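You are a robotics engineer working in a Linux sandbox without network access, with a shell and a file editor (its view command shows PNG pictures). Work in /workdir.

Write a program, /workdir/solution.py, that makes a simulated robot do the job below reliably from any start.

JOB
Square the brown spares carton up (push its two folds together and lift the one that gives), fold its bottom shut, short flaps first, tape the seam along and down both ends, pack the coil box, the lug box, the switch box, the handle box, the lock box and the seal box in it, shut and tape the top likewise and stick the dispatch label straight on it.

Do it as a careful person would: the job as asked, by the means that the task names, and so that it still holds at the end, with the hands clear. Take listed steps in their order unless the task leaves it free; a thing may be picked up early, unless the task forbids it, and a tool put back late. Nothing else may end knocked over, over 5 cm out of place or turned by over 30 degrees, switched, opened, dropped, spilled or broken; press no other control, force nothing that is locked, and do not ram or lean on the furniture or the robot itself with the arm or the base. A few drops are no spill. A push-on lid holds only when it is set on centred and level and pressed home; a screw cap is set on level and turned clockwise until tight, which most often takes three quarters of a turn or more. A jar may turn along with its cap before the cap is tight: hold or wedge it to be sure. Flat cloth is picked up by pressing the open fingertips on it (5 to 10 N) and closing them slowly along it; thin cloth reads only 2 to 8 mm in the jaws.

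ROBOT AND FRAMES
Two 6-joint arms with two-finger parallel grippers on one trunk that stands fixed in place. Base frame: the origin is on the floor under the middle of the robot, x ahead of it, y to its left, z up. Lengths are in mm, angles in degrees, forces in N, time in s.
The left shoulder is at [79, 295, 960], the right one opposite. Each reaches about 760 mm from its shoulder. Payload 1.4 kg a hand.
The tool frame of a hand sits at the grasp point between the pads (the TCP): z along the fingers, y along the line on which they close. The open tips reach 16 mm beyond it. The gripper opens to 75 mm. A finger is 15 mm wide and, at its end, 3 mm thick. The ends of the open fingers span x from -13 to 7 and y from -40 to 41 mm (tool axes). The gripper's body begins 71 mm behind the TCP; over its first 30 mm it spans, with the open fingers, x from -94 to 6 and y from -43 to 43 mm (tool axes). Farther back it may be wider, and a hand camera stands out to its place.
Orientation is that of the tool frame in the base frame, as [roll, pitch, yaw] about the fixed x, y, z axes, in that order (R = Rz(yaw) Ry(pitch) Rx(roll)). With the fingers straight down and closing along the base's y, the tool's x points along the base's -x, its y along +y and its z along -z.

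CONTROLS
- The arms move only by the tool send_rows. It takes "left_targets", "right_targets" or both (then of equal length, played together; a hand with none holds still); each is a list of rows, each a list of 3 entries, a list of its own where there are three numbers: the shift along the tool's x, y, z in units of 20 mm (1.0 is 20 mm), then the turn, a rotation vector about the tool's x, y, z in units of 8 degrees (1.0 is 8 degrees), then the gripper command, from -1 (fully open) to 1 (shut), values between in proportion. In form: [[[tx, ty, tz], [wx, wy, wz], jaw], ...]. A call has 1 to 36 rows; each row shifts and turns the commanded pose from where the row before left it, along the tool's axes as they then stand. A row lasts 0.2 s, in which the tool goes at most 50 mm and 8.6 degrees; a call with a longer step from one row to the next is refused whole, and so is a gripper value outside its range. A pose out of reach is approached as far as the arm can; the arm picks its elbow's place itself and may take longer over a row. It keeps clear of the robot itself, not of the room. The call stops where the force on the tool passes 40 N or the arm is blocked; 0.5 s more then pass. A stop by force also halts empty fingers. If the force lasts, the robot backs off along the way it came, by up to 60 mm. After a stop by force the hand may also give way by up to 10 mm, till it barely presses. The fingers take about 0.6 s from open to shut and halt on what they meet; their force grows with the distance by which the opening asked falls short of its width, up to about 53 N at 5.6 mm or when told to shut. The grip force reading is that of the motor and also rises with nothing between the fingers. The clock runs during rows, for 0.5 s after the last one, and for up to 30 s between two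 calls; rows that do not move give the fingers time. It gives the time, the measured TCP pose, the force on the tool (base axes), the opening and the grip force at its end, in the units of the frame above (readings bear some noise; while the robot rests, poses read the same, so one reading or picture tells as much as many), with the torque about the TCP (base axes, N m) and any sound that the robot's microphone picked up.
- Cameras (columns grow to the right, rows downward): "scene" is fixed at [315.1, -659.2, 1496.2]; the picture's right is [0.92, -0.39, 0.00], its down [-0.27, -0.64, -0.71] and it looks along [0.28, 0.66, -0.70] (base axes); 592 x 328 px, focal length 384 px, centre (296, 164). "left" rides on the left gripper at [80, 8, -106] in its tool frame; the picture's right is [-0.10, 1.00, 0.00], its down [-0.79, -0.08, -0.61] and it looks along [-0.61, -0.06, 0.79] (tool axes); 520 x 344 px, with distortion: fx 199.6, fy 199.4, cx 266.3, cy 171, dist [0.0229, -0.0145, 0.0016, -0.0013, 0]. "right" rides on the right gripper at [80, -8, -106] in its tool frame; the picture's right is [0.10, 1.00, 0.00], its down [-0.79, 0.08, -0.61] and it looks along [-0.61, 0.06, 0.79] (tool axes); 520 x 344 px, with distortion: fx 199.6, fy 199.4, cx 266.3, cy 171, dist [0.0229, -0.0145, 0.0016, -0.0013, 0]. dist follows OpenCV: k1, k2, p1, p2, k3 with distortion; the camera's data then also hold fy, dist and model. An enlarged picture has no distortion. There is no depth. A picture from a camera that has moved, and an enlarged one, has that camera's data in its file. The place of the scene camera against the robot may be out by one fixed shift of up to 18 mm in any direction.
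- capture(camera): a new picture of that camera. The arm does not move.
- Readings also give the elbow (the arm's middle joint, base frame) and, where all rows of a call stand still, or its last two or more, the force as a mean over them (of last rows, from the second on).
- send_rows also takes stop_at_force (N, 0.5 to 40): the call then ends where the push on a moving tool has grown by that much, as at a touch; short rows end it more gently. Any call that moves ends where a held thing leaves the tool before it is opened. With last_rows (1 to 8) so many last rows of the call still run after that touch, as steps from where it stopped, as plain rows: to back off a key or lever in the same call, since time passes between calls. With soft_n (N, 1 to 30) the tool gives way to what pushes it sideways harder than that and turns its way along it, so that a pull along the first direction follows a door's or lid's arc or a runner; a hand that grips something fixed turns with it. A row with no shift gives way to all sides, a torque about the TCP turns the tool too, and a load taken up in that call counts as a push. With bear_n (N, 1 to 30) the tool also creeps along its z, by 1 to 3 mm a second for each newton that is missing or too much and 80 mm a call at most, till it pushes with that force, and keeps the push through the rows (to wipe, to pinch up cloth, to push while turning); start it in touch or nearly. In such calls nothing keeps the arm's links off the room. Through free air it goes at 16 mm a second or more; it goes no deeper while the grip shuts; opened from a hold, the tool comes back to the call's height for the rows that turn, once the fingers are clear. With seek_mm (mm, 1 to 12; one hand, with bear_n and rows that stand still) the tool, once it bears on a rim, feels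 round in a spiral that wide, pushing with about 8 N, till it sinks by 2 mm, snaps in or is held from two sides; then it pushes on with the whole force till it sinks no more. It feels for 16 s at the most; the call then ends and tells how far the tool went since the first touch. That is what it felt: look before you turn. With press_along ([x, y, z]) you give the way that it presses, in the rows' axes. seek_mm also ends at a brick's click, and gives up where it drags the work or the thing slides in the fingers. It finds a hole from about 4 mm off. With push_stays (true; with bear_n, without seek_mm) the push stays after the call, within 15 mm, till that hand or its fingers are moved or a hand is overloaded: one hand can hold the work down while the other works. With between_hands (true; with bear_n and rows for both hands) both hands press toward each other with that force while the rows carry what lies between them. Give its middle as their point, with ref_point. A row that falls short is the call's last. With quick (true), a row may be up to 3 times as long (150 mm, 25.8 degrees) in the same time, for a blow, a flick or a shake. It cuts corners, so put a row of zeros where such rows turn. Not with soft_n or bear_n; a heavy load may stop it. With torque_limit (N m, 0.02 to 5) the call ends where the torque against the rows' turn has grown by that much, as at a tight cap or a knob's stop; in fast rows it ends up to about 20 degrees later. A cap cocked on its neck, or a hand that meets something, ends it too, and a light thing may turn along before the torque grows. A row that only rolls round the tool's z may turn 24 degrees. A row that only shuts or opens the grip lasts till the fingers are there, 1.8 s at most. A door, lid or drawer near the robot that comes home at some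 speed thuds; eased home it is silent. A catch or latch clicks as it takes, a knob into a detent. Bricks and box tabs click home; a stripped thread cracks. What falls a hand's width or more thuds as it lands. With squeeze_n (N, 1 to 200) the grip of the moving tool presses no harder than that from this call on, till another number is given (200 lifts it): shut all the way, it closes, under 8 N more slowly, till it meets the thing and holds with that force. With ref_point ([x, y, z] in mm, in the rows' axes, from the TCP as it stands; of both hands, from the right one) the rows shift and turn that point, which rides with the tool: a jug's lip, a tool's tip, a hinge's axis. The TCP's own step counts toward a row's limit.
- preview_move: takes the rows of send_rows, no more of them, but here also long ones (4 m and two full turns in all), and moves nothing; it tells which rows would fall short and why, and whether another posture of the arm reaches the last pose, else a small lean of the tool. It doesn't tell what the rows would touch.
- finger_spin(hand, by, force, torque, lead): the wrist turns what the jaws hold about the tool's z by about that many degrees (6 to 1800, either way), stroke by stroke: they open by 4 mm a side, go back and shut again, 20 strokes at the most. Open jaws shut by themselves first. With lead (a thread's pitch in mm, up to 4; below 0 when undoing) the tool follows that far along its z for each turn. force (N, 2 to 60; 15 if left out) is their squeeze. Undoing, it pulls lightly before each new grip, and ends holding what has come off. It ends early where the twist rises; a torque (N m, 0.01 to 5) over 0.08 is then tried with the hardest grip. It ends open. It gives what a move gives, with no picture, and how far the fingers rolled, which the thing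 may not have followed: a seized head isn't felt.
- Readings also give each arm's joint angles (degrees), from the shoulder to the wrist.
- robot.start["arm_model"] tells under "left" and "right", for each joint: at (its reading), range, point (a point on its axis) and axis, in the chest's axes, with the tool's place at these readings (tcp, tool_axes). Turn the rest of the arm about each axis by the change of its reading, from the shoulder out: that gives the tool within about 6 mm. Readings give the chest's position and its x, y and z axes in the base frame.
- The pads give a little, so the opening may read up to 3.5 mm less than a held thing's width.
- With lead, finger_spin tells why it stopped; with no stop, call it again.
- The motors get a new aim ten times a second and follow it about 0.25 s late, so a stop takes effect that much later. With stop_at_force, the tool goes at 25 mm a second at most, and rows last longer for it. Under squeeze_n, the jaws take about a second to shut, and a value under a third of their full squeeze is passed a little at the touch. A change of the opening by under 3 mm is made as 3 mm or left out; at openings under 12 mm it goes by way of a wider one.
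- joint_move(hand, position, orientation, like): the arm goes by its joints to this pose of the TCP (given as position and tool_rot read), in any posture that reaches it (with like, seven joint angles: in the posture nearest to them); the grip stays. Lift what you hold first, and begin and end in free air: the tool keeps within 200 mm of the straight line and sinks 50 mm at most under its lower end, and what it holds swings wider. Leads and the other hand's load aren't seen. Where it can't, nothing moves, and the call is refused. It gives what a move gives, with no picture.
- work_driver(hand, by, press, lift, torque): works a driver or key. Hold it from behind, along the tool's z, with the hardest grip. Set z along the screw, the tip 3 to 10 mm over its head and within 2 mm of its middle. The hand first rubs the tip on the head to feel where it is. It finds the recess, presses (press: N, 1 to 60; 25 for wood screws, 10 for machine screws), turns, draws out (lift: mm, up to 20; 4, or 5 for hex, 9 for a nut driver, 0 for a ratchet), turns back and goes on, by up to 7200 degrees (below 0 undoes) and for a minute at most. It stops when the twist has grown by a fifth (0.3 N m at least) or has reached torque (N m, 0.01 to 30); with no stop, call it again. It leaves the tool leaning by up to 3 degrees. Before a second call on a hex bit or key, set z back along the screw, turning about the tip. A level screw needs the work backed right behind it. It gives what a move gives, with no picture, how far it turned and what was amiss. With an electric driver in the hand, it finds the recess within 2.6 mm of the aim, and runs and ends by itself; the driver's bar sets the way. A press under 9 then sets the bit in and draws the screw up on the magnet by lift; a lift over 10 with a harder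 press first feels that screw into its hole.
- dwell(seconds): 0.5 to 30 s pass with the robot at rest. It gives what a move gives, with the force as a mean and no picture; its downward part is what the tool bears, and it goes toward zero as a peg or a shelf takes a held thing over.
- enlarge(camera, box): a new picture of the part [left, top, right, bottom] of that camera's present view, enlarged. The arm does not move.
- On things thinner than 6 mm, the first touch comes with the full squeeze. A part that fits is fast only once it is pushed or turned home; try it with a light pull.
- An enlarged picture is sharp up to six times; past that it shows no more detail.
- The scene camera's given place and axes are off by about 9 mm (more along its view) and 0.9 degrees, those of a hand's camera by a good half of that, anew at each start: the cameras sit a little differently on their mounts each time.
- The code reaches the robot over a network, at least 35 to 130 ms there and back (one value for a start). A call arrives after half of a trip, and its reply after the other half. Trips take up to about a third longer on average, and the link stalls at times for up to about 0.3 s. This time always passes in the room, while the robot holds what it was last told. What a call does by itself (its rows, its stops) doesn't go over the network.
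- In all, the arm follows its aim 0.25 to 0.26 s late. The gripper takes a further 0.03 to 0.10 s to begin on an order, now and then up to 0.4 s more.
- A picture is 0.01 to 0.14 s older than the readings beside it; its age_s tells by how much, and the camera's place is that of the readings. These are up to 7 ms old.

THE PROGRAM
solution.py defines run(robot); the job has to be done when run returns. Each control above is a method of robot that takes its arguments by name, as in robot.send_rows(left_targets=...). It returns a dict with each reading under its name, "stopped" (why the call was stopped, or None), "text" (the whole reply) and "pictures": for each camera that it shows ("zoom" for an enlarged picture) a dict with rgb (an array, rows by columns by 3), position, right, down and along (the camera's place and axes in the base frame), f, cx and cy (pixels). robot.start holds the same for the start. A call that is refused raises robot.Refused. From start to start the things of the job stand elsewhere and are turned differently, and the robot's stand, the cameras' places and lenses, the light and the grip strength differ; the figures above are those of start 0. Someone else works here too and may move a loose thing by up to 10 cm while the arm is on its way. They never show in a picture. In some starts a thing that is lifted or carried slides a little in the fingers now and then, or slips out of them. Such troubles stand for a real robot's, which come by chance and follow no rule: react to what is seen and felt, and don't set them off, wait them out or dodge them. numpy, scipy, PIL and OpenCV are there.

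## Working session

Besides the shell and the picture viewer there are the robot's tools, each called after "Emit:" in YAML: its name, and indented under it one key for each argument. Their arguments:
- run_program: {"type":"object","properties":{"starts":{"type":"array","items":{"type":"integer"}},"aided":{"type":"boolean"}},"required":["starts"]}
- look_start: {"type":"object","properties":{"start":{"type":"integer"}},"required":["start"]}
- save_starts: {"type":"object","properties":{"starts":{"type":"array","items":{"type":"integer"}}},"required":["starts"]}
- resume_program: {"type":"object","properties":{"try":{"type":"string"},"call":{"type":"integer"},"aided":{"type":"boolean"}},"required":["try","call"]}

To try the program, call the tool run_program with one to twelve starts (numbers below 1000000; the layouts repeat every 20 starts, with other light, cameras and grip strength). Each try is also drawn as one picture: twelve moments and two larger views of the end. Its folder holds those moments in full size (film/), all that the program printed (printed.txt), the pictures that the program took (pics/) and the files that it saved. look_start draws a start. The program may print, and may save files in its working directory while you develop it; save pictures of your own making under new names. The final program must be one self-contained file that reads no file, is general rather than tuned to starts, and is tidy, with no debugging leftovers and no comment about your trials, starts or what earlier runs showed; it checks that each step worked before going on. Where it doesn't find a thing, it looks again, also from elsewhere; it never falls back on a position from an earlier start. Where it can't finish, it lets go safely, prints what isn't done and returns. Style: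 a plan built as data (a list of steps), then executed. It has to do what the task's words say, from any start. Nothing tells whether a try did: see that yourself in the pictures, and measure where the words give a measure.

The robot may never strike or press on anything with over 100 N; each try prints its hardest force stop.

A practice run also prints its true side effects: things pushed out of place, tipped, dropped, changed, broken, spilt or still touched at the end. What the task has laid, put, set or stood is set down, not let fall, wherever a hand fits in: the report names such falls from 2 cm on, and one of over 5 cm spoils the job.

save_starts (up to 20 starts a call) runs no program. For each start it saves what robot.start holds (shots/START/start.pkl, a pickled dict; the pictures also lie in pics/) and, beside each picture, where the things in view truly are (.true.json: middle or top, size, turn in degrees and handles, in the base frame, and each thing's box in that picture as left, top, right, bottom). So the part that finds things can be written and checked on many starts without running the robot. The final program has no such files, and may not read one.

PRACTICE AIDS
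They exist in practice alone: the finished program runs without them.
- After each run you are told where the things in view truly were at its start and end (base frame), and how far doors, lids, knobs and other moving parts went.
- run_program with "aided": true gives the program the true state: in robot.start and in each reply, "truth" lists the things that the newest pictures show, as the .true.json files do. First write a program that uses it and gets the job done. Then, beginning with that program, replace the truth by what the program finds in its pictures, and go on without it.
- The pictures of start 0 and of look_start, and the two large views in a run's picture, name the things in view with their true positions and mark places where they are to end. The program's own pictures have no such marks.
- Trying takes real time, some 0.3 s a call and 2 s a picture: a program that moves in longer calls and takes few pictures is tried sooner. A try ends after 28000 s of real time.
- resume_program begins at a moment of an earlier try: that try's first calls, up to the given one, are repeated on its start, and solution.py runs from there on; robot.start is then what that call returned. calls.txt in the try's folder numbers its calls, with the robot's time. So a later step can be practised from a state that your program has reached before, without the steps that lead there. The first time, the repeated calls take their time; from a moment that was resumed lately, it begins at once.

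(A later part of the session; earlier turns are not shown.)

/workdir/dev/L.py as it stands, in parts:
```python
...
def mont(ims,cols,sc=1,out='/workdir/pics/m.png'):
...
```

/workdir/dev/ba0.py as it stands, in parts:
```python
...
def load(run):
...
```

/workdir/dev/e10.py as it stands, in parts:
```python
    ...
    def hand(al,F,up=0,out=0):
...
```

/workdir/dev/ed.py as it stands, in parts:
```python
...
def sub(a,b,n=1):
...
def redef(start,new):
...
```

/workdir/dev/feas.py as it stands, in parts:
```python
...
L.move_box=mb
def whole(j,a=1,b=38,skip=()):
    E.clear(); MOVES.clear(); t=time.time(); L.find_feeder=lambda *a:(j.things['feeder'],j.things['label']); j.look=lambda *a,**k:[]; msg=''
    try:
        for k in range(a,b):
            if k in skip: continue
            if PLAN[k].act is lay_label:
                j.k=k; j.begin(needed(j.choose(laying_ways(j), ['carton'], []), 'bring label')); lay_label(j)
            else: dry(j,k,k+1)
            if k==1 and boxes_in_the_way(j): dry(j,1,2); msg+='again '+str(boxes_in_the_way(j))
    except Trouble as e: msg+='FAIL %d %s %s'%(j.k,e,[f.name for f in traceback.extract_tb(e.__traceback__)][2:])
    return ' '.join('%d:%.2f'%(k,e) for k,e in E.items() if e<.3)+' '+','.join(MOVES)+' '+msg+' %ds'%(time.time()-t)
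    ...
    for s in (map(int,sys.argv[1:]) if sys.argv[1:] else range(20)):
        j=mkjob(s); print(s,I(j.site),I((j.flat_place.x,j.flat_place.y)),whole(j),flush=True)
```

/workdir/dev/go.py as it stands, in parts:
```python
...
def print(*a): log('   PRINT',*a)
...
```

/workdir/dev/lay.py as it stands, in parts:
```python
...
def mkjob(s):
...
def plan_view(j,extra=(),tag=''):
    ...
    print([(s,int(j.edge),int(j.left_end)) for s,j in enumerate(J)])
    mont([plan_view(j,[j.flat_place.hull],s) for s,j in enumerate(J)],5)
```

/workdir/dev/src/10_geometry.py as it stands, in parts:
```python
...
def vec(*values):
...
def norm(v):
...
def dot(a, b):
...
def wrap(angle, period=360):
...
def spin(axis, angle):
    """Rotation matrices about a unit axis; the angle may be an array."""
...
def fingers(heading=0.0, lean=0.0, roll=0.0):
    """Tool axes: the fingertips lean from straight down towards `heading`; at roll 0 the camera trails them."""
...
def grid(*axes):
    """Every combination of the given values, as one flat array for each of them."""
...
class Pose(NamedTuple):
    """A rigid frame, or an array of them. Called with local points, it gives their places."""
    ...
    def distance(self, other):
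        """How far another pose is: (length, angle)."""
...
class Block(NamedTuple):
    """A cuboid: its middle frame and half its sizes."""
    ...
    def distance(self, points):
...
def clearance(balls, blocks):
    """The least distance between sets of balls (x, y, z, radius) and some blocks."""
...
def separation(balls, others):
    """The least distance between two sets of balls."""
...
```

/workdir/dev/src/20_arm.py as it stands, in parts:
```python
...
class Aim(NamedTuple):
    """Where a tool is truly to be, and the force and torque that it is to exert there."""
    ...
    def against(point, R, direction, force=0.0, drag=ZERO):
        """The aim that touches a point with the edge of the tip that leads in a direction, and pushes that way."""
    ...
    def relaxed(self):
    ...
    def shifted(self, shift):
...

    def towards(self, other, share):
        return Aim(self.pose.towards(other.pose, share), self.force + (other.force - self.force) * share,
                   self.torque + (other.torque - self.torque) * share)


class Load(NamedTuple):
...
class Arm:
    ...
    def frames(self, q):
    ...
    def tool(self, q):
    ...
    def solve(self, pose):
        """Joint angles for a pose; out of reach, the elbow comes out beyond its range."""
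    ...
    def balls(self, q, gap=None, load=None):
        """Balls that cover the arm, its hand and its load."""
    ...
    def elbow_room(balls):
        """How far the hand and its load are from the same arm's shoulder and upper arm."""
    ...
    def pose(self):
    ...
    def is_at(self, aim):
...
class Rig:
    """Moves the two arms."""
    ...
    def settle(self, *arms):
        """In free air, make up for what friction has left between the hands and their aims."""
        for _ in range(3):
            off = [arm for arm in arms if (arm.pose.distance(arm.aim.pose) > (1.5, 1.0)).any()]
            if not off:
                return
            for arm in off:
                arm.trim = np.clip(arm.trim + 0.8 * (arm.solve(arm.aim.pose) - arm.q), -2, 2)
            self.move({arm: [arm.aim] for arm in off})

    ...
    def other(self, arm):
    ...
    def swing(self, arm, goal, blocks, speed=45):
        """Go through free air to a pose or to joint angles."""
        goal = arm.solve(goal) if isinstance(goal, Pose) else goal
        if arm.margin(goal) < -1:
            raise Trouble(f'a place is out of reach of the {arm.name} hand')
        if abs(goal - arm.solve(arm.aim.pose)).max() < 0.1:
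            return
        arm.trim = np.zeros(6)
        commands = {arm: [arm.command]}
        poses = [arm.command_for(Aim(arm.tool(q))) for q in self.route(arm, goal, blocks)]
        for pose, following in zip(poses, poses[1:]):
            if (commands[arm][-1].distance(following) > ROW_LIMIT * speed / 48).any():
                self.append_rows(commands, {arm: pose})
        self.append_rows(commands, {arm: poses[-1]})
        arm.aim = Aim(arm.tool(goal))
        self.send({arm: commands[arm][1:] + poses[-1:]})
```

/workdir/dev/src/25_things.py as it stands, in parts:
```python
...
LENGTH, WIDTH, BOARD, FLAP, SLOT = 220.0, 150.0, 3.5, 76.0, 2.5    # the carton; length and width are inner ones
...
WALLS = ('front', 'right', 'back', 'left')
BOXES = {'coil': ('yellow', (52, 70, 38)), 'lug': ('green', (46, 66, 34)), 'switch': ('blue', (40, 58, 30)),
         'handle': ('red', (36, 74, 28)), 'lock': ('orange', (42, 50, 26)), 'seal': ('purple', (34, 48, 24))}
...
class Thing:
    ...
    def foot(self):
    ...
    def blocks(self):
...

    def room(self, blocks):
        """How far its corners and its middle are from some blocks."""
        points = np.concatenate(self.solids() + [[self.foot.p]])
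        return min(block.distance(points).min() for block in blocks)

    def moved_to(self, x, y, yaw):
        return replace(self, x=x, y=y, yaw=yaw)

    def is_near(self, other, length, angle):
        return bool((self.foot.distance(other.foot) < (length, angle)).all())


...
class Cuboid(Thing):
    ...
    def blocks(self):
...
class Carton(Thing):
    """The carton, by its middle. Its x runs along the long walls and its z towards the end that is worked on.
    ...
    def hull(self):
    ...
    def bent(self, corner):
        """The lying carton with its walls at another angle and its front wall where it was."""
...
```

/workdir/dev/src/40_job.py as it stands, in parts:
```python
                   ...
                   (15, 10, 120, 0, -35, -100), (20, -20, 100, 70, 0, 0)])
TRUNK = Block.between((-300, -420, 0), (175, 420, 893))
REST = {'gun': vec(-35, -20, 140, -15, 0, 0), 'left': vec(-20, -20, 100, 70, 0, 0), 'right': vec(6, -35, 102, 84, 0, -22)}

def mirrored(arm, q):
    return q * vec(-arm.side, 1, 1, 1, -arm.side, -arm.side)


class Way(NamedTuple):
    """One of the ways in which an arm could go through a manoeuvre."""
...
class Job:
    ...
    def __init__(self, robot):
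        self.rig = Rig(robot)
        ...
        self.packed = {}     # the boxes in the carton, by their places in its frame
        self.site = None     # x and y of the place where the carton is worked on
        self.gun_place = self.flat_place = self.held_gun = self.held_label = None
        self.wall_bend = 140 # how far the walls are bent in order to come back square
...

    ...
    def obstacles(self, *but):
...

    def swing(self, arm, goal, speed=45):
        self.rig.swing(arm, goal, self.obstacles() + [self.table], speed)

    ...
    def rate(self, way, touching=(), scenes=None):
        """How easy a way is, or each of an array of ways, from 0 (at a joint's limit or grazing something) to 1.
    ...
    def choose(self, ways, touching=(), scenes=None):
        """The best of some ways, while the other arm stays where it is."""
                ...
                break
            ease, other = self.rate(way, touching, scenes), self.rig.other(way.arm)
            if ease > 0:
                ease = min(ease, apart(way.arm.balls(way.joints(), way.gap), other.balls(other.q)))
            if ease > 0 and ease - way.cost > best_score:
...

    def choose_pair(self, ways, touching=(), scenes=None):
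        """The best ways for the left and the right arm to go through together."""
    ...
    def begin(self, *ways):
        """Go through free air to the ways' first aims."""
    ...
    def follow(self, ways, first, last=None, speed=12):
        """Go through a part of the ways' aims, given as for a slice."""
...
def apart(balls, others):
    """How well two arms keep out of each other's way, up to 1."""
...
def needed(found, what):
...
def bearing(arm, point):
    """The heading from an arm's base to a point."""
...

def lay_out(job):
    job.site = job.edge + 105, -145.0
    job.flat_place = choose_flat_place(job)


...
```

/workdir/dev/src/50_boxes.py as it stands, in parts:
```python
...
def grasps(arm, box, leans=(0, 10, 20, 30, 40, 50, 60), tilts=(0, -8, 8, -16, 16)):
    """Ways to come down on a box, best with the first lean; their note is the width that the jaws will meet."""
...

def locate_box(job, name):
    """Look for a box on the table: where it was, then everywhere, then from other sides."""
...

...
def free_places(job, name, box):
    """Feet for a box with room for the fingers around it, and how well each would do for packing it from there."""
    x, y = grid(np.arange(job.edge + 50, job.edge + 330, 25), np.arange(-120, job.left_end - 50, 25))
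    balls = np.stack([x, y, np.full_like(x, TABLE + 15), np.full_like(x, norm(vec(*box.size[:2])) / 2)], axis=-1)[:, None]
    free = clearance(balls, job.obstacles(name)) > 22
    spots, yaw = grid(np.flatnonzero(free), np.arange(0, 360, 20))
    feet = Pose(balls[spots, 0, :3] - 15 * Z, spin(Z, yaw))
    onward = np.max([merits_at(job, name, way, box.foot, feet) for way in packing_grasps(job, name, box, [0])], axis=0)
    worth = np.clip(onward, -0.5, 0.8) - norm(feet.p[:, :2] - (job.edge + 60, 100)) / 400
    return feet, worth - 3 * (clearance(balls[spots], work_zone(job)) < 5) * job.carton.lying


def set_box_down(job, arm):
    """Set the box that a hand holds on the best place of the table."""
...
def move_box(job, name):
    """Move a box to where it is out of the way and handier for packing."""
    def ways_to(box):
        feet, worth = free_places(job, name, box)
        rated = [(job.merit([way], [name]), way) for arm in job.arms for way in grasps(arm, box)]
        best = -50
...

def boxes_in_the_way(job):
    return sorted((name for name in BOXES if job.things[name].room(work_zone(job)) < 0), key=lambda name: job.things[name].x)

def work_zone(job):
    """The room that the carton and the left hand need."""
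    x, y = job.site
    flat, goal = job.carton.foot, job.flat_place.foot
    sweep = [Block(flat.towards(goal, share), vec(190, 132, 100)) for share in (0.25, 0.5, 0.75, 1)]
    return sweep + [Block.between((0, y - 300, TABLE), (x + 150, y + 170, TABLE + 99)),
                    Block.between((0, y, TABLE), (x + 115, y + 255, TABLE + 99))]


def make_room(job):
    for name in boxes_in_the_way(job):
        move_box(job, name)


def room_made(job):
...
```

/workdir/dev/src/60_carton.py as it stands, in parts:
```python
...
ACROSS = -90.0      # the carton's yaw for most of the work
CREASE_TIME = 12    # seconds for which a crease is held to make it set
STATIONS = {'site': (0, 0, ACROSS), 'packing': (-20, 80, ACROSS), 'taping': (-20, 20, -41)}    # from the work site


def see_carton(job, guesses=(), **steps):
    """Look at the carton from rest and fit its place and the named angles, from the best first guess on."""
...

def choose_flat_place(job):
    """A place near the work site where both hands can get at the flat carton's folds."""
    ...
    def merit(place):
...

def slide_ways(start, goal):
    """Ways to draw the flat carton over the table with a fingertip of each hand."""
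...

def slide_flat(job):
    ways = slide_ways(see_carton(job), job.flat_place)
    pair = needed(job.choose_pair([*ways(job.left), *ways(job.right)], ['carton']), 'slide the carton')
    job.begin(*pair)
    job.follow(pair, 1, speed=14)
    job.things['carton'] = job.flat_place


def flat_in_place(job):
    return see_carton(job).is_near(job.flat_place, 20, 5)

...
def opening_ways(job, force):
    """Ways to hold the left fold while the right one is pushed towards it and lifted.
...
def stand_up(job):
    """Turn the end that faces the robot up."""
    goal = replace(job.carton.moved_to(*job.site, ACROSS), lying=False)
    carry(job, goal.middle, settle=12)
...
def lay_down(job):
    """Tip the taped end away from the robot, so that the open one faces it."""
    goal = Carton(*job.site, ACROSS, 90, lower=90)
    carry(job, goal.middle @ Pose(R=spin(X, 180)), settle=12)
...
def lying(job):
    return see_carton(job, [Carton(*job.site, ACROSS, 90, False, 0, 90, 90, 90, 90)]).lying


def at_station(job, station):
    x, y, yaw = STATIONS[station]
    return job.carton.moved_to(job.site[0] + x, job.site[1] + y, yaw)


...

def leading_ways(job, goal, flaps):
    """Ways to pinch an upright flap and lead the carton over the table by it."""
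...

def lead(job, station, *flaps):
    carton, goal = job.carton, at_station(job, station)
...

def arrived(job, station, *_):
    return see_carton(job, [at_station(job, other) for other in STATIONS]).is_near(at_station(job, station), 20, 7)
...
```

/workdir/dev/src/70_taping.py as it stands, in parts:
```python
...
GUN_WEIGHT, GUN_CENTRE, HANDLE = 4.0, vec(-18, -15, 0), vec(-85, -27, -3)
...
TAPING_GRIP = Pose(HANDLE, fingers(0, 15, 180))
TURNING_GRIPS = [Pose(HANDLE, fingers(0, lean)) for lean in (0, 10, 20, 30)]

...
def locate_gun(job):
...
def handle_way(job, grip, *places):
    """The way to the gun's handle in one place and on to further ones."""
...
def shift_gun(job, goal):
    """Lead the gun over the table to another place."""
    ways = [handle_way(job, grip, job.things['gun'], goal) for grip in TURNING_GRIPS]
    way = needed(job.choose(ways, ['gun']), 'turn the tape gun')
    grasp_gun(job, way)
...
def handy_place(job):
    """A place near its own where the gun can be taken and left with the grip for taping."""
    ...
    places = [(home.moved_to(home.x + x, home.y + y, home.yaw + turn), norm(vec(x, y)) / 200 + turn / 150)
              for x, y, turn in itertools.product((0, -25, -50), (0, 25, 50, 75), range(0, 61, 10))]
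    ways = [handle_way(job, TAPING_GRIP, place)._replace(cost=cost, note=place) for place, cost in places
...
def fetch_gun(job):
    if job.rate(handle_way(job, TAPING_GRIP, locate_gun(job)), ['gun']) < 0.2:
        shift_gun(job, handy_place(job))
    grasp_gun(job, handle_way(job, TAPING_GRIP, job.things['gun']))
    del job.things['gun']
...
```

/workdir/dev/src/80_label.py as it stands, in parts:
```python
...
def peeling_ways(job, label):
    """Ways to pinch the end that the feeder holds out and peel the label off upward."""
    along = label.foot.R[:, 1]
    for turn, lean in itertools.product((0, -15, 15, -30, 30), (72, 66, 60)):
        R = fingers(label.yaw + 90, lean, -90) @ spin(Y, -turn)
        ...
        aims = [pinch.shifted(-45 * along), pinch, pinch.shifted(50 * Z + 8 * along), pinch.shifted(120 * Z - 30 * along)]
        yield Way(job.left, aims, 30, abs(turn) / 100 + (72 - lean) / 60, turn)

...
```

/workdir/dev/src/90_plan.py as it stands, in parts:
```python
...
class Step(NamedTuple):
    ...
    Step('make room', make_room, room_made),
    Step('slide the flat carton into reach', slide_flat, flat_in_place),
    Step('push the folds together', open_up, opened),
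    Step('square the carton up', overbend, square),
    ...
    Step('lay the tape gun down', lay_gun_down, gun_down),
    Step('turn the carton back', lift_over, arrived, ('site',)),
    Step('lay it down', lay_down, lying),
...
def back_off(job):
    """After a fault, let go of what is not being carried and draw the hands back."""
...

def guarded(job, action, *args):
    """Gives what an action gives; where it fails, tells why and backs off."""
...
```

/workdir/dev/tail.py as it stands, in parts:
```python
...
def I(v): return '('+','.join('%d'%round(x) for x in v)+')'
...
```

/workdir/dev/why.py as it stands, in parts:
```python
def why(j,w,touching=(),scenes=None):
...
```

View /workdir/pics/m.png

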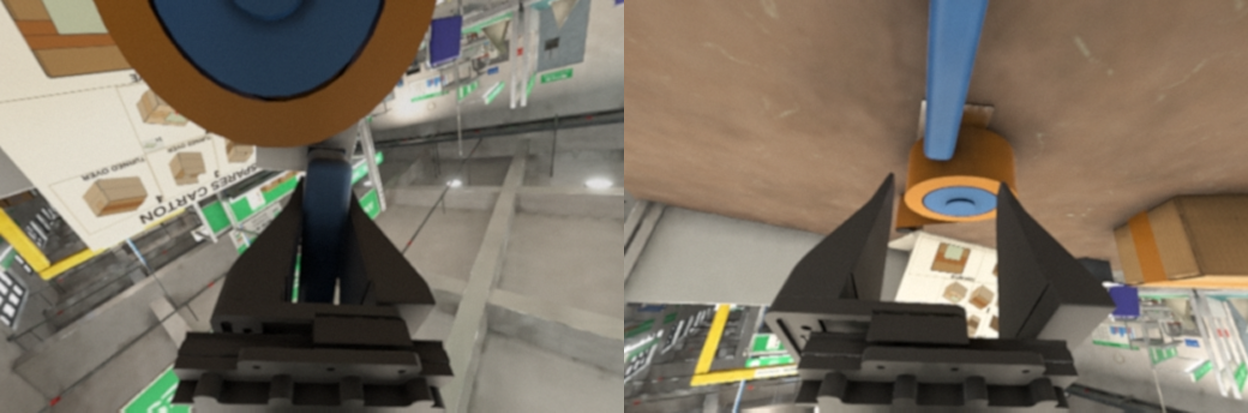

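```bash
cd /workdir/dev; cat > y_.py <<'E'
from ed import *
redef("def leading_ways(","")
redef("def lead(","")
sub("def arrived(job, station, *_):","def arrived(job, station):")
redef("    def room(self, blocks",'''    def room(self, blocks):
        """How far it is from some blocks."""
        shares = np.stack(grid(*[np.linspace(-1, 1, 7)] * 3), axis=-1)
        points = np.concatenate([own.pose(own.half * shares) for own in self.blocks()])
        return min(block.distance(points).min() for block in blocks)
''')
sub('''    def is_near(self, other, length, angle):''','''    def towards(self, other, share):
        x, y, _ = self.foot.towards(other.foot, share).p
        return self.moved_to(x, y, self.yaw + share * wrap(other.yaw - self.yaw))

    def is_near(self, other, length, angle):''')
sub('''STATIONS = {'site': (0, 0, ACROSS), 'packing': (-20, 80, ACROSS), 'taping': (-20, 20, -41)}    # from the work site
''','''# Where the hands reach the carton best at each stage, and how far its middle has to be from the table's edge.
STATIONS = {'opening': (Carton(390, -230, ACROSS), 75),
            'turning': (Carton(400, -145, ACROSS, 90), 95),
            'packing': (Carton(385, -65, ACROSS, 90, False, 90), 85),
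            'taping': (Carton(405, -125, -41, 90, False, 90, 90, 90, 90, 90), 85)}
''')
redef("def choose_flat_place(",'''def choose_station(job, station):
    """The place nearest to the best one that is on the table and leaves room for the work, boxes aside."""
    (wanted, inset), trial = STATIONS[station], copy(job)
    fixtures = {name: job.things[name] for name in ('feeder', 'label', 'card', 'gun')}

    def ease(place):
        trial.things, shapes, ways = {**fixtures, 'carton': place}, [place], []
        if station == 'opening':
            shapes += [place.bent(90), place.bent(145), job.carton.towards(place, 0.6)]
            ways = [([way for way in opening_ways(trial, 0) if way.arm is arm], ['carton']) for arm in job.arms]
        if station == 'taping':
            ways = [(peeling_ways(trial, fixtures['label']), ['feeder', 'label'])]
        room = min(fixture.room([shape.hull for shape in shapes]) for fixture in fixtures.values())
        return min([1, room / 25] + [2 * trial.merit(*each) for each in ways])

    best, best_worth = None, -np.inf
    places = [wanted.moved_to(max(wanted.x + x, job.edge + inset), wanted.y + y, wanted.yaw)
              for x in range(0, -75 if wanted.lying else -25, -10) for y in range(-70, 50, 10)]
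    for detour, place in sorted(((place.foot.distance(wanted.foot)[0] / 100, place) for place in places), key=lambda pair: pair[0]):
        if 1 - detour > best_worth and (worth := ease(place) - detour) > best_worth:
            best, best_worth = place, worth
    return best
''')
redef("def slide_ways(",'''def slide_ways(job, share):
    """Ways to draw the flat carton a share of the way to its station with a fingertip of each hand."""
    feet = [job.carton.towards(job.stations['opening'], each).foot for each in np.linspace(0, share, 4)]
    for arm, along, near, lean in itertools.product(job.arms, (60, 100, 140), (40, -20, -95), (0, 10, 25, 40, 55)):
        spot = vec(-arm.side * along - 25, near, 2 * BOARD)
        R = feet[0].R.T @ fingers(bearing(arm, feet[0](spot)), lean)
        drag = (feet[-1](spot) - feet[0](spot)) / (norm(feet[-1](spot) - feet[0](spot)) + 5)
        touch, end = (Aim.against(foot(spot), foot.R @ R, -Z, 7) for foot in (feet[0], feet[-1]))
        stroke = [Aim.against(foot(spot), foot.R @ R, -Z, 7, 5.5 * drag) for foot in feet]
        aims = [touch.relaxed().shifted(50 * Z), touch.relaxed(), touch, *stroke, end, end.relaxed(),
                end.relaxed().shifted(50 * Z)]
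        yield Way(arm, aims, cost=lean / 150 - along / 400)
''')
redef("def slide_flat(",'''def slide_flat(job):
    """The fingers go a little farther than the carton is to go, since it creeps back under them."""
    carton, goal = see_carton(job), job.stations['opening']
    creep = min(25 / (carton.foot.distance(goal.foot) @ (1, 2) + 1), 0.6)
    pairs = (job.choose_pair(slide_ways(job, share), ['carton']) for share in (1 + creep, 1, 0.6))
    pair = needed(next(filter(None, pairs), None), 'slide the carton')
    job.begin(*pair)
    job.follow(pair, 1, speed=14)
    job.things['carton'] = carton.towards(goal, 0.8)
''')
sub("is_near(job.flat_place, 20, 5)","is_near(job.stations['opening'], 20, 5)")
redef("def lay_out(",'''def lay_out(job):
    job.stations = {station: choose_station(job, station) for station in STATIONS}
''')
sub("""        self.site = None     # x and y of the place where the carton is worked on
        self.gun_place = self.flat_place = self.held_gun""","""        self.stations = {}   # where the carton is worked on
        self.gun_place = self.held_gun""")
sub("replace(job.carton.moved_to(*job.site, ACROSS), lying=False)","replace(at_station(job, 'turning'), lying=False)")
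sub("goal = Carton(*job.site, ACROSS, 90, lower=90)","goal = replace(job.stations['turning'], lower=90)")
sub("[Carton(*job.site, ACROSS, 90, False, 0, 90, 90, 90, 90)]","[replace(job.stations['turning'], lying=False, **dict.fromkeys(WALLS, 90))]")
redef("def at_station(",'''def at_station(job, station):
    place = job.stations[station]
    return job.carton.moved_to(place.x, place.y, place.yaw)
''')
sub("('site',)","('turning',)")
redef("def work_zone(",'''def work_zone(job):
    """The room that the carton and the left hand need."""
    opening = job.stations['opening']
    shapes = [(job.carton.towards(opening, share), 8) for share in (0.25, 0.5, 0.75)]
    shapes += [(shape, 22) for shape in (opening.bent(125), *job.stations.values())]
    return [Block(shape.hull.pose, shape.hull.half + margin) for shape, margin in shapes]
''')
sub("np.arange(job.edge + 50, job.edge + 330, 25), np.arange(-120, job.left_end - 50, 25))","np.arange(job.edge + 45, job.edge + 330, 25), np.arange(job.left_end - 45, -120, -25))")
sub('''    free = clearance(balls, job.obstacles(name)) > 22
    spots, yaw = grid(np.flatnonzero(free), np''','''    room = clearance(balls, job.obstacles(name))
    spots, yaw = grid(np.flatnonzero(room > 8), np''')
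sub("np.clip(onward, -0.5, 0.8) - norm","np.clip(onward, -0.3, 0.8) + np.minimum(room[spots], 28) / 50 - norm")
sub("TURNING_GRIPS = [Pose(HANDLE, fingers(0, lean)) for lean in (0, 10, 20, 30)]",
"""TURNING_GRIPS = [(Pose(HANDLE + tilt / 5 * Z, spin(X, -tilt) @ fingers(0, lean)), tilt / 25 + lean / 200)    # with costs
                 for lean in (0, 10, 20, 30, 40) for tilt in (0, 8, 16, 24)]""")
sub("[handle_way(job, grip, job.things['gun'], goal) for grip in TURNING_GRIPS]","[handle_way(job, grip, job.things['gun'], goal)._replace(cost=cost) for grip, cost in TURNING_GRIPS]")
sub("(0, -25, -50), (0, 25, 50, 75), range(0, 61, 10))","range(0, -200, -25), range(0, 200, 25), range(0, 71, 10))")
sub('''    if job.rate(handle_way(job, TAPING_GRIP, locate_gun(job)), ['gun']) < 0.2:
        shift_gun(job, handy_place(job))
''','''    for _ in range(3):
        if job.rate(handle_way(job, TAPING_GRIP, locate_gun(job)), ['gun']) > 0.2:
            break
        shift_gun(job, handy_place(job))
''')
E
python3 y_.py; sed -i "s/print(s,I(j.site),I((j.flat_place.x,j.flat_place.y)),whole(j)/print(s,*[n[:2]+I((c.x,c.y)) for n,c in j.stations.items() if c!=STATIONS[n][0]],whole(j)/; s/            if k==1 and/            if k==2: dry(j,2,3)\n            if k==1 and/" feas.py; sed -i 's/\[j.flat_place.hull\]/work_zone(j)/' lay.py
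export OMP_NUM_THREADS=1 OPENBLAS_NUM_THREADS=1; (python3 feas.py 0 2 4 6 8 10 12 14 16 18 > o1 2>&1 & python3 feas.py 1 3 5 7 9 11 13 15 17 19 > o2 2>&1; wait); cut -c1-250 o1 o2
```

```text
Still running in the background as job /tmp/bash_jobs.1000/7c312124cf38 (pid 9788).
```

```bash
cat /tmp/bash_jobs.1000/7c312124cf38/stdout /tmp/bash_jobs.1000/7c312124cf38/stderr
```

```text
0 op(419,-230) tu(439,-145) pa(429,-65) ta(429,-125) 11:0.27 30:0.27 co,lu,sw  37s
   NO WAY r  cost0.47 margin(40,46,21,8) q3 =99 table=56 own(84,20,-2,68) sep=486
2 op(423,-230) tu(443,-145) pa(433,-65) ta(433,-125) 11:0.27 30:0.27 co,lu,co,lu,ha FAIL 34 there is no way to turn the tape gun ['return_gun', 'shift_gun', 'needed'] 37s
4 11:0.27 30:0.27 32:0.21 ha,co,lu,co,lu,sw,se  53s
6 op(419,-230) tu(439,-145) pa(429,-65) ta(429,-125) 11:0.27 se,co,lo,sw,lu,co,lu FAIL 19 there is no way to take the lug box ['pack', 'mb', 'move_box', 'pick_box', 'needed'] 71s
8 11:0.27 30:0.27 32:0.21 co,lu,sw,ha  46s
   NO WAY l  cost0.00 margin(25,30,30,31,46,64,52,30,3,9,9,9) q4 label=45 table=72 own(55,25,25,25,25,25,25,25,25,25,25,55) sep=280
   NO WAY r  cost0.00 margin(12,4,4,5,23,41,39,21,4,10,10,6) q4 =99 table=28 own(55,25,25,25,25,25,25,25,25,25,25,55) sep=451
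10 op(320,-230) tu(400,-155) pa(375,-65) ta(405,-175)  lo,sw,se FAIL 5 there is no way to take the carton by its ends ['stand_up', 'carry', 'needed'] 34s
   NO WAY r  cost0.47 margin(37,45,31,23) q3 =99 table=56 own(84,20,-2,68) sep=493
12 op(427,-230) tu(447,-145) pa(437,-65) ta(437,-125) 11:0.27 30:0.27 co,lu,sw,ha,se FAIL 34 there is no way to turn the tape gun ['return_gun', 'shift_gun', 'needed'] 47s
14 tu(403,-145) pa(393,-65) 11:0.27 21:0.15 30:0.27 32:0.21 se,lo,lu,sw,co,lu,sw,ha,se  71s
16 pa(389,-65) 11:0.27 30:0.27 32:0.21 lo,ha,lu,sw,se  111s
18 op(431,-230) tu(451,-145) pa(441,-65) ta(441,-125) 11:0.27 30:0.27 34:0.07 lo,se,co,lu,ha  49s
1 ta(385,-195) 11:0.27 se,lu,sw,lu FAIL 20 no free way for the right arm ['pack', 'pick_box', 'begin', 'swing', 'swing', 'route'] 41s
3 11:0.27 19:0.21 30:0.27 32:0.21 co,lu,sw,ha  95s
5 pa(389,-65) ta(395,-175) 11:0.27 30:0.27 32:0.21 lo,se,lu,co,lu,sw,ha  105s
7 11:0.27 sw,co,lu FAIL 21 no free way for the right arm ['pack', 'pick_box', 'begin', 'swing', 'swing', 'route'] 28s
   NO WAY l  cost0.30 margin(-6,-6,-6,-7) q4 carton=-29 table=48 own(67,31,44,116) sep=140
9 op(323,-230) tu(350,-155) 5:0.02 11:0.27 30:0.06 32:0.21 se,lo,sw,co,lu,ha FAIL 35 there is no way to take the label ['take_label', 'needed'] 52s
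11 op(390,-250) 11:0.27 30:0.27 32:0.21 sw,ha,co,lu  83s
13 op(380,-230) 11:0.27 21:0.30 30:0.27 32:0.21 lo,lu,co,lu,sw,ha  104s
15 tu(403,-145) pa(393,-65) 11:0.27 se,co,co,lu,sw,lo FAIL 23 no free way for the right arm ['pack', 'mb', 'move_box', 'set_box_down', 'put_box', 'begin', 'swing', 'swing', 'route'] 71s
17 pa(389,-65) 3:0.06 4:0.06 11:0.27 30:0.27 32:0.21 34:0.07 se,lo,co,lu,sw  50s
19 op(375,-190) 11:0.27 30:0.27 32:0.21 se,lo,co,lu,sw,se  58s
```

```bash
cd /workdir/dev; cat > y_.py <<'E'
from ed import *
sub("job.choose(ways, ['gun']), 'turn the tape gun')","job.choose(ways, ['gun'], []), 'turn the tape gun')")
sub("(0, -15, 15, -30, 30), (72, 66, 60)","range(-60, 61, 15), (72, 66, 60)")
sub("abs(turn) / 100 + (72 - lean) / 60","abs(turn) / 150 + (72 - lean) / 60")
sub("min([1, room / 25] + [2 * trial","min([1, 0.5 + room / 50 - (room < 8)] + [2 * trial")
E
python3 y_.py; cat > t_.py <<'E'
from feas import *
_r=Rig.route
def route(s,a,g,b):
    try: return _r(s,a,g,b)
    except Trouble:
        o=s.other(a); st=a.solve(a.aim.pose)
        for q in (st,g): B=a.balls(q); print(a.name,I(q),I(a.tool(q).p),'blocks %d sep %d elbow %d outreach %d'%(clearance(B,b),separation(B,o.balls(o.q))-25,a.elbow_room(B),dot(a.frames(q)[-1].p - a.base, spin(Z, q[..., 0])[..., 0]) - 20))
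        raise
Rig.route=route
ims=[]
for s in map(int,sys.argv[2:]):
    j=mkjob(s); whole(j,1,2); j.things['carton']=replace(j.stations['turning'],lying=False,lower=90); print(s,whole(j,18,25)); ims.append(plan_view(j,[],s))
mont(ims,2,1.5,'/workdir/pics/m%s.png'%sys.argv[1])
E
export OMP_NUM_THREADS=1 OPENBLAS_NUM_THREADS=1; (python3 t_.py 1 1 7 > o1 2>&1 & python3 t_.py "" 6 15 > o2 2>&1; wait); cut -c1-250 o1 o2
```

```text
right (6,-35,102,84,0,-22) (213,-301,1098) blocks 32 sep 357 elbow 71 outreach 87
right (72,61,58,17,-24,16) (308,275,824) blocks 10 sep 6 elbow 265 outreach 525
1  lu FAIL 20 no free way for the right arm ['pack', 'pick_box', 'begin', 'swing', 'swing', 'route', 'route'] 6s
right (6,-35,102,84,0,-22) (214,-298,1097) blocks 31 sep 357 elbow 71 outreach 88
right (71,49,80,9,-5,-13) (270,241,824) blocks 24 sep 7 elbow 273 outreach 480
7  co,lu FAIL 21 no free way for the right arm ['pack', 'pick_box', 'begin', 'swing', 'swing', 'route', 'route'] 8s
6  co,lu FAIL 19 there is no way to take the lug box ['pack', 'mb', 'move_box', 'pick_box', 'needed'] 3s
right (19,69,45,17,12,-10) (670,-57,821) blocks 34 sep 302 elbow 267 outreach 541
right (65,64,52,58,-50,82) (364,129,813) blocks 34 sep 3 elbow 213 outreach 488
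15  co,lu,sw,lo FAIL 23 no free way for the right arm ['pack', 'mb', 'move_box', 'set_box_down', 'put_box', 'begin', 'swing', 'swing', 'route', 'route'] 25s
```

```bash
cd /workdir/dev; cat > y_.py <<'E'
from ed import *
redef("    def swing(self, arm, goal, speed",'''    def swing(self, arm, goal):
        """Go through free air to a pose or to joint angles; a resting arm makes way."""
        goal, other = arm.solve(goal) if isinstance(goal, Pose) else goal, self.rig.other(arm)
        blocks = self.obstacles() + [self.table]
        if rests(other) and separation(arm.balls(goal), other.balls(other.q)) < 90:
            self.rig.swing(other, mirrored(other, ASIDE), blocks)
        self.rig.swing(arm, goal, blocks)
''')
sub('''        """Go through free air to a pose or to joint angles."""
        goal = arm.solve(goal) if isinstance(goal, Pose) else goal
''','''        """Go through free air to some joint angles."""
''')
sub('''def mirrored(arm, q):''','''def rests(arm):
    return arm.is_at(Aim(arm.tool(REST[arm.name])))


def mirrored(arm, q):''')
sub("TRUNK = Block","ASIDE = vec(-25, -25, 100, 70, 0, 0)\nTRUNK = Block")
sub('''            if ease > 0:
                ease = min(ease, apart(''','''            if ease > 0 and not rests(other):
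                ease = min(ease, apart(''')
E
python3 y_.py; cat >> t_.py <<'E'
b=j.things['lug']; print(b)
for a in j.arms:
    w=max(grasps(a,b),key=lambda w:j.rate(w,['lug'])); print(why(j,w,['lug']))
E
export OMP_NUM_THREADS=1 OPENBLAS_NUM_THREADS=1; (python3 t_.py 1 1 7 15 > o1 2>&1 & python3 t_.py "" 6 > o2 2>&1; wait); cut -c1-250 o1 o2
```

```text
1  lu  6s
7  co,lu  8s
15  co,lu,sw,lo  29s
Traceback (most recent call last):
  File "/workdir/dev/t_.py", line 14, in <module>
    b=j.things['lug']; print(b)
      ~~~~~~~~^^^^^^^
KeyError: 'lug'
6  co,lu FAIL 19 there is no way to take the lug box ['pack', 'mb', 'move_box', 'pick_box', 'needed'] 3s
Cuboid(x=np.float64(639.0), y=np.float64(-30.0), yaw=np.float64(-80.00000000000003), size=(46, 66, 34), raised=0.0)
l  cost0.00 margin(-6,-6) q3 carton=28 table=51 own(99,53) sep=363
r  cost0.20 margin(37,34) q3 carton=-10 table=36 own(89,24) sep=266
```

View /workdir/pics/m.png

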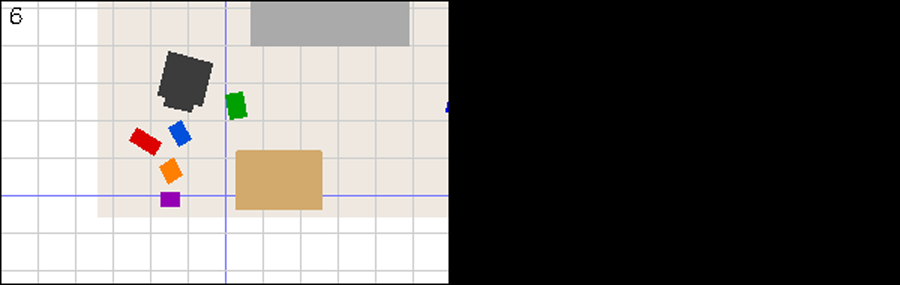

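```bash
cd /workdir/dev; cat > y_.py <<'E'
from ed import *
redef("def boxes_in_the_way(",'''def is_remote(job, points):
    """Whether places are beyond the left hand's reach, so that the standing carton would cut them off."""
    return norm((points - job.left.base)[..., :2]) > 615


def boxes_in_the_way(job):
    zone, boxes = work_zone(job), sorted(BOXES, key=lambda name: job.things[name].x)
    return [name for name in boxes if job.things[name].room(zone) < 0 or is_remote(job, job.things[name].foot.p)]
''')
sub('''    return feet, worth - 3 * (clearance(balls[spots], work_zone(job)) < 5) * job.carton.lying
''','''    unfit = (clearance(balls[spots], work_zone(job)) < 3) | is_remote(job, feet.p + 15 * X)
    return feet, worth - 3 * unfit * job.carton.lying
''')
redef("def make_room(",'''def make_room(job):
    for _ in BOXES:
        for name in boxes_in_the_way(job)[:1]:
            move_box(job, name)
''')
E
python3 y_.py
export OMP_NUM_THREADS=1 OPENBLAS_NUM_THREADS=1; (python3 feas.py 6 10 12 17 > o1 2>&1 & python3 feas.py 9 14 15 2 > o2 2>&1; wait); cut -c1-250 o1 o2
```

```text
6 op(419,-230) tu(439,-145) pa(429,-65) ta(429,-125) 11:0.27 30:0.27 se,co,lo,sw,lu,lu,co,lu,ha  117s
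10 op(330,-260) pa(375,-65) ta(405,-145) 5:0.16 11:0.27 30:0.06 32:0.21 lo,sw,se,co,lu,sw,ha  155s
12 op(427,-230) tu(447,-145) pa(437,-65) ta(437,-125) 11:0.27 30:0.27 co,lu,sw,ha,se  48s
17 pa(389,-65) 3:0.06 4:0.06 11:0.27 30:0.27 32:0.21 se,lo,co,lu,sw  49s
9 op(330,-240) tu(350,-155) ta(405,-175) 11:0.27 30:0.06 32:0.21 se,lo,sw,co,lu,ha  54s
14 tu(403,-145) pa(393,-65) 11:0.27 21:0.15 30:0.27 32:0.21 se,lo,lu,sw,co,lu,sw,ha,se  68s
15 tu(403,-145) pa(393,-65)  se,co,lo FAIL 1 there is no way to take the lock box ['make_room', 'mb', 'move_box', 'pick_box', 'needed'] 11s
2 op(423,-230) tu(443,-145) pa(433,-65) ta(433,-125) 11:0.27 30:0.27 co,lu,co,lu,ha  36s
```

```bash
cd /workdir/dev; cat > t_.py <<'E'
from feas import *
j=mkjob(15); print(whole(j,1,2)); b=j.things['lock']; print(b)
for a in j.arms:
    for w in sorted(grasps(a,b),key=lambda w:-j.rate(w,['lock']))[:3]: print(why(j,w,['lock']),j.rate(w,['lock']))
ims=[plan_view(j,work_zone(j),15)]
j=mkjob(17); print(whole(j,1,3)); L.WHY=1; ims.append(plan_view(j,work_zone(j),17)); whole(j,3,5)
mont(ims,2,1.5)
E
python3 t_.py | cut -c1-200
```

```text
 se,co,lo FAIL 1 there is no way to take the lock box ['make_room', 'mb', 'move_box', 'pick_box', 'needed'] 12s
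Cuboid(x=np.float64(695.5), y=np.float64(-39.0), yaw=np.float64(-145.0), size=(42, 50, 26), raised=0.0)
l  cost0.20 margin(-6,-6) q3 label=21 table=46 own(120,86) sep=365 -0.923921488820876
l  cost0.50 margin(-6,-6) q3 label=22 table=46 own(123,90) sep=365 -0.923921488820876
l  cost0.52 margin(-6,-6) q3 label=17 table=43 own(111,68) sep=369 -0.923921488820876
r  cost0.45 margin(25,12) q3 carton=-8 table=5 own(90,31) sep=311 -0.7082014040606062
r  cost0.75 margin(25,12) q3 carton=-8 table=5 own(89,30) sep=311 -0.7082014040606062
r  cost0.77 margin(30,19) q3 carton=-8 table=4 own(86,29) sep=297 -0.728305414666954
 se,lo  13s
3 push the folds together
   way l  cost0.00 margin(49,49,50,50,50,50,50,50,50,50,50,50) q5 coil=4 table=33 own(87,60,48,48,48,48,48,48,48,48,48,48) sep=353
   way r  cost0.00 margin(45,52,52,52,50,50,48,45,39,33,30,29) q4 =99 table=51 own(76,42,39,39,54,54,65,78,116,145,160,161) sep=388
4 square the carton up
   way l  cost0.00 margin(49,49,50,50) q5 coil=4 table=33 own(80,58,45,45) sep=353
   way r  cost0.30 margin(54,53,53,50,43,36,34,36,43,42) q4 =99 table=126 own(48,23,23,23,23,23,23,23,23,53) sep=31
```

View /workdir/pics/m.png

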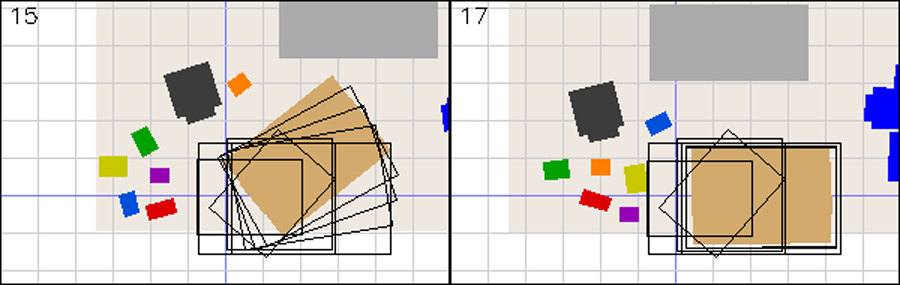

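```bash
cd /workdir/dev; cat > y_.py <<'E'
from ed import *
redef("def boxes_in_the_way(",'''def boxes_in_the_way(job):
    def has_to_go(name, box):
        if is_remote(job, box.foot.p) and job.merit(every_grasp(job, box), [name]) > -9:
            return True
        return box.room(work_zone(job)) < 0

    return sorted((name for name in BOXES if has_to_go(name, job.things[name])), key=lambda name: job.things[name].x)
''')
sub("def locate_box(",'''def every_grasp(job, box):
    return [way for arm in job.arms for way in grasps(arm, box)]


def locate_box(''')
sub("way) for arm in job.arms for way in grasps(arm, box)]","way) for way in every_grasp(job, box)]")
sub("opening.bent(125)","opening.bent(130)")
sub('''    Step('push the folds together',''','''    Step('make room there', make_room, room_made),
    Step('push the folds together',''')
sub("Step('slide the flat carton into reach', slide_flat, flat_in_place)","Step('slide the flat carton into reach', slide_flat, flat_in_place, tries=6)")
redef("def guarded(",'''def recover(job):
    back_off(job)
    for arm in job.arms:
        if arm.load.box:
            set_box_down(job, arm)


def guarded(job, action, *args):
    """Gives what an action gives; where it fails, tells why and gets the hands clear."""
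    for call in [lambda: action(job, *args)] + [lambda: recover(job)] * 3:
        try:
            return call()
        except (Trouble, job.rig.robot.Refused) as trouble:
            print(f'Trouble: {trouble}')
    return None
''')
E
python3 y_.py; sed -i 's/def whole(j,a=1,b=38/def whole(j,a=1,b=len(PLAN)/' feas.py
export OMP_NUM_THREADS=1 OPENBLAS_NUM_THREADS=1; (python3 feas.py 15 9 > o1 2>&1 & python3 feas.py 6 14 > o2 2>&1; wait); cut -c1-250 o1 o2; python3 b.py go TRIES=4; cat sm
```

```text
15 tu(403,-145) pa(393,-65) 12:0.27 31:0.27 33:0.21 se,co,lo,co,lu,sw  98s
9 op(330,-240) tu(350,-155) ta(405,-175) 12:0.27 31:0.06 33:0.21 se,lo,sw,co,lu,ha  53s
6 op(419,-230) tu(439,-145) pa(429,-65) ta(429,-125) 12:0.27 31:0.27 se,co,lo,sw,lu,lu,co,lu,ha  121s
14 tu(403,-145) pa(393,-65) 12:0.27 22:0.15 31:0.27 33:0.21 se,lo,lu,sw,co,lu,sw,ha,se  70s
smoke ok send_rows
#!/bin/bash
# only the unusual lines of a run's logs
n=$(ls /workdir/runs | tail -1 | cut -c1-3); for r in ${@:-$n}; do for d in /workdir/runs/${r}*; do echo "# $(basename $d)"; awk '/^==/{h=$0; if($0~/AGAIN/){print h; h=""}; next} /EXC|NOT OK|NO WAY|FAILED|FINISHED|Error|MOVED|off|File|!!/{ if($0~/!!/ && $0~/^[^{]*\{.heard.: .(snap|rip|, )*.\}$/) next; if(h!="")print h; h=""; if($0~/NOT OK/)print s; print} /seen/{s=$0}' $d/log.txt | cut -c1-${W:-190} | tail -${N:-25}; done; done
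```

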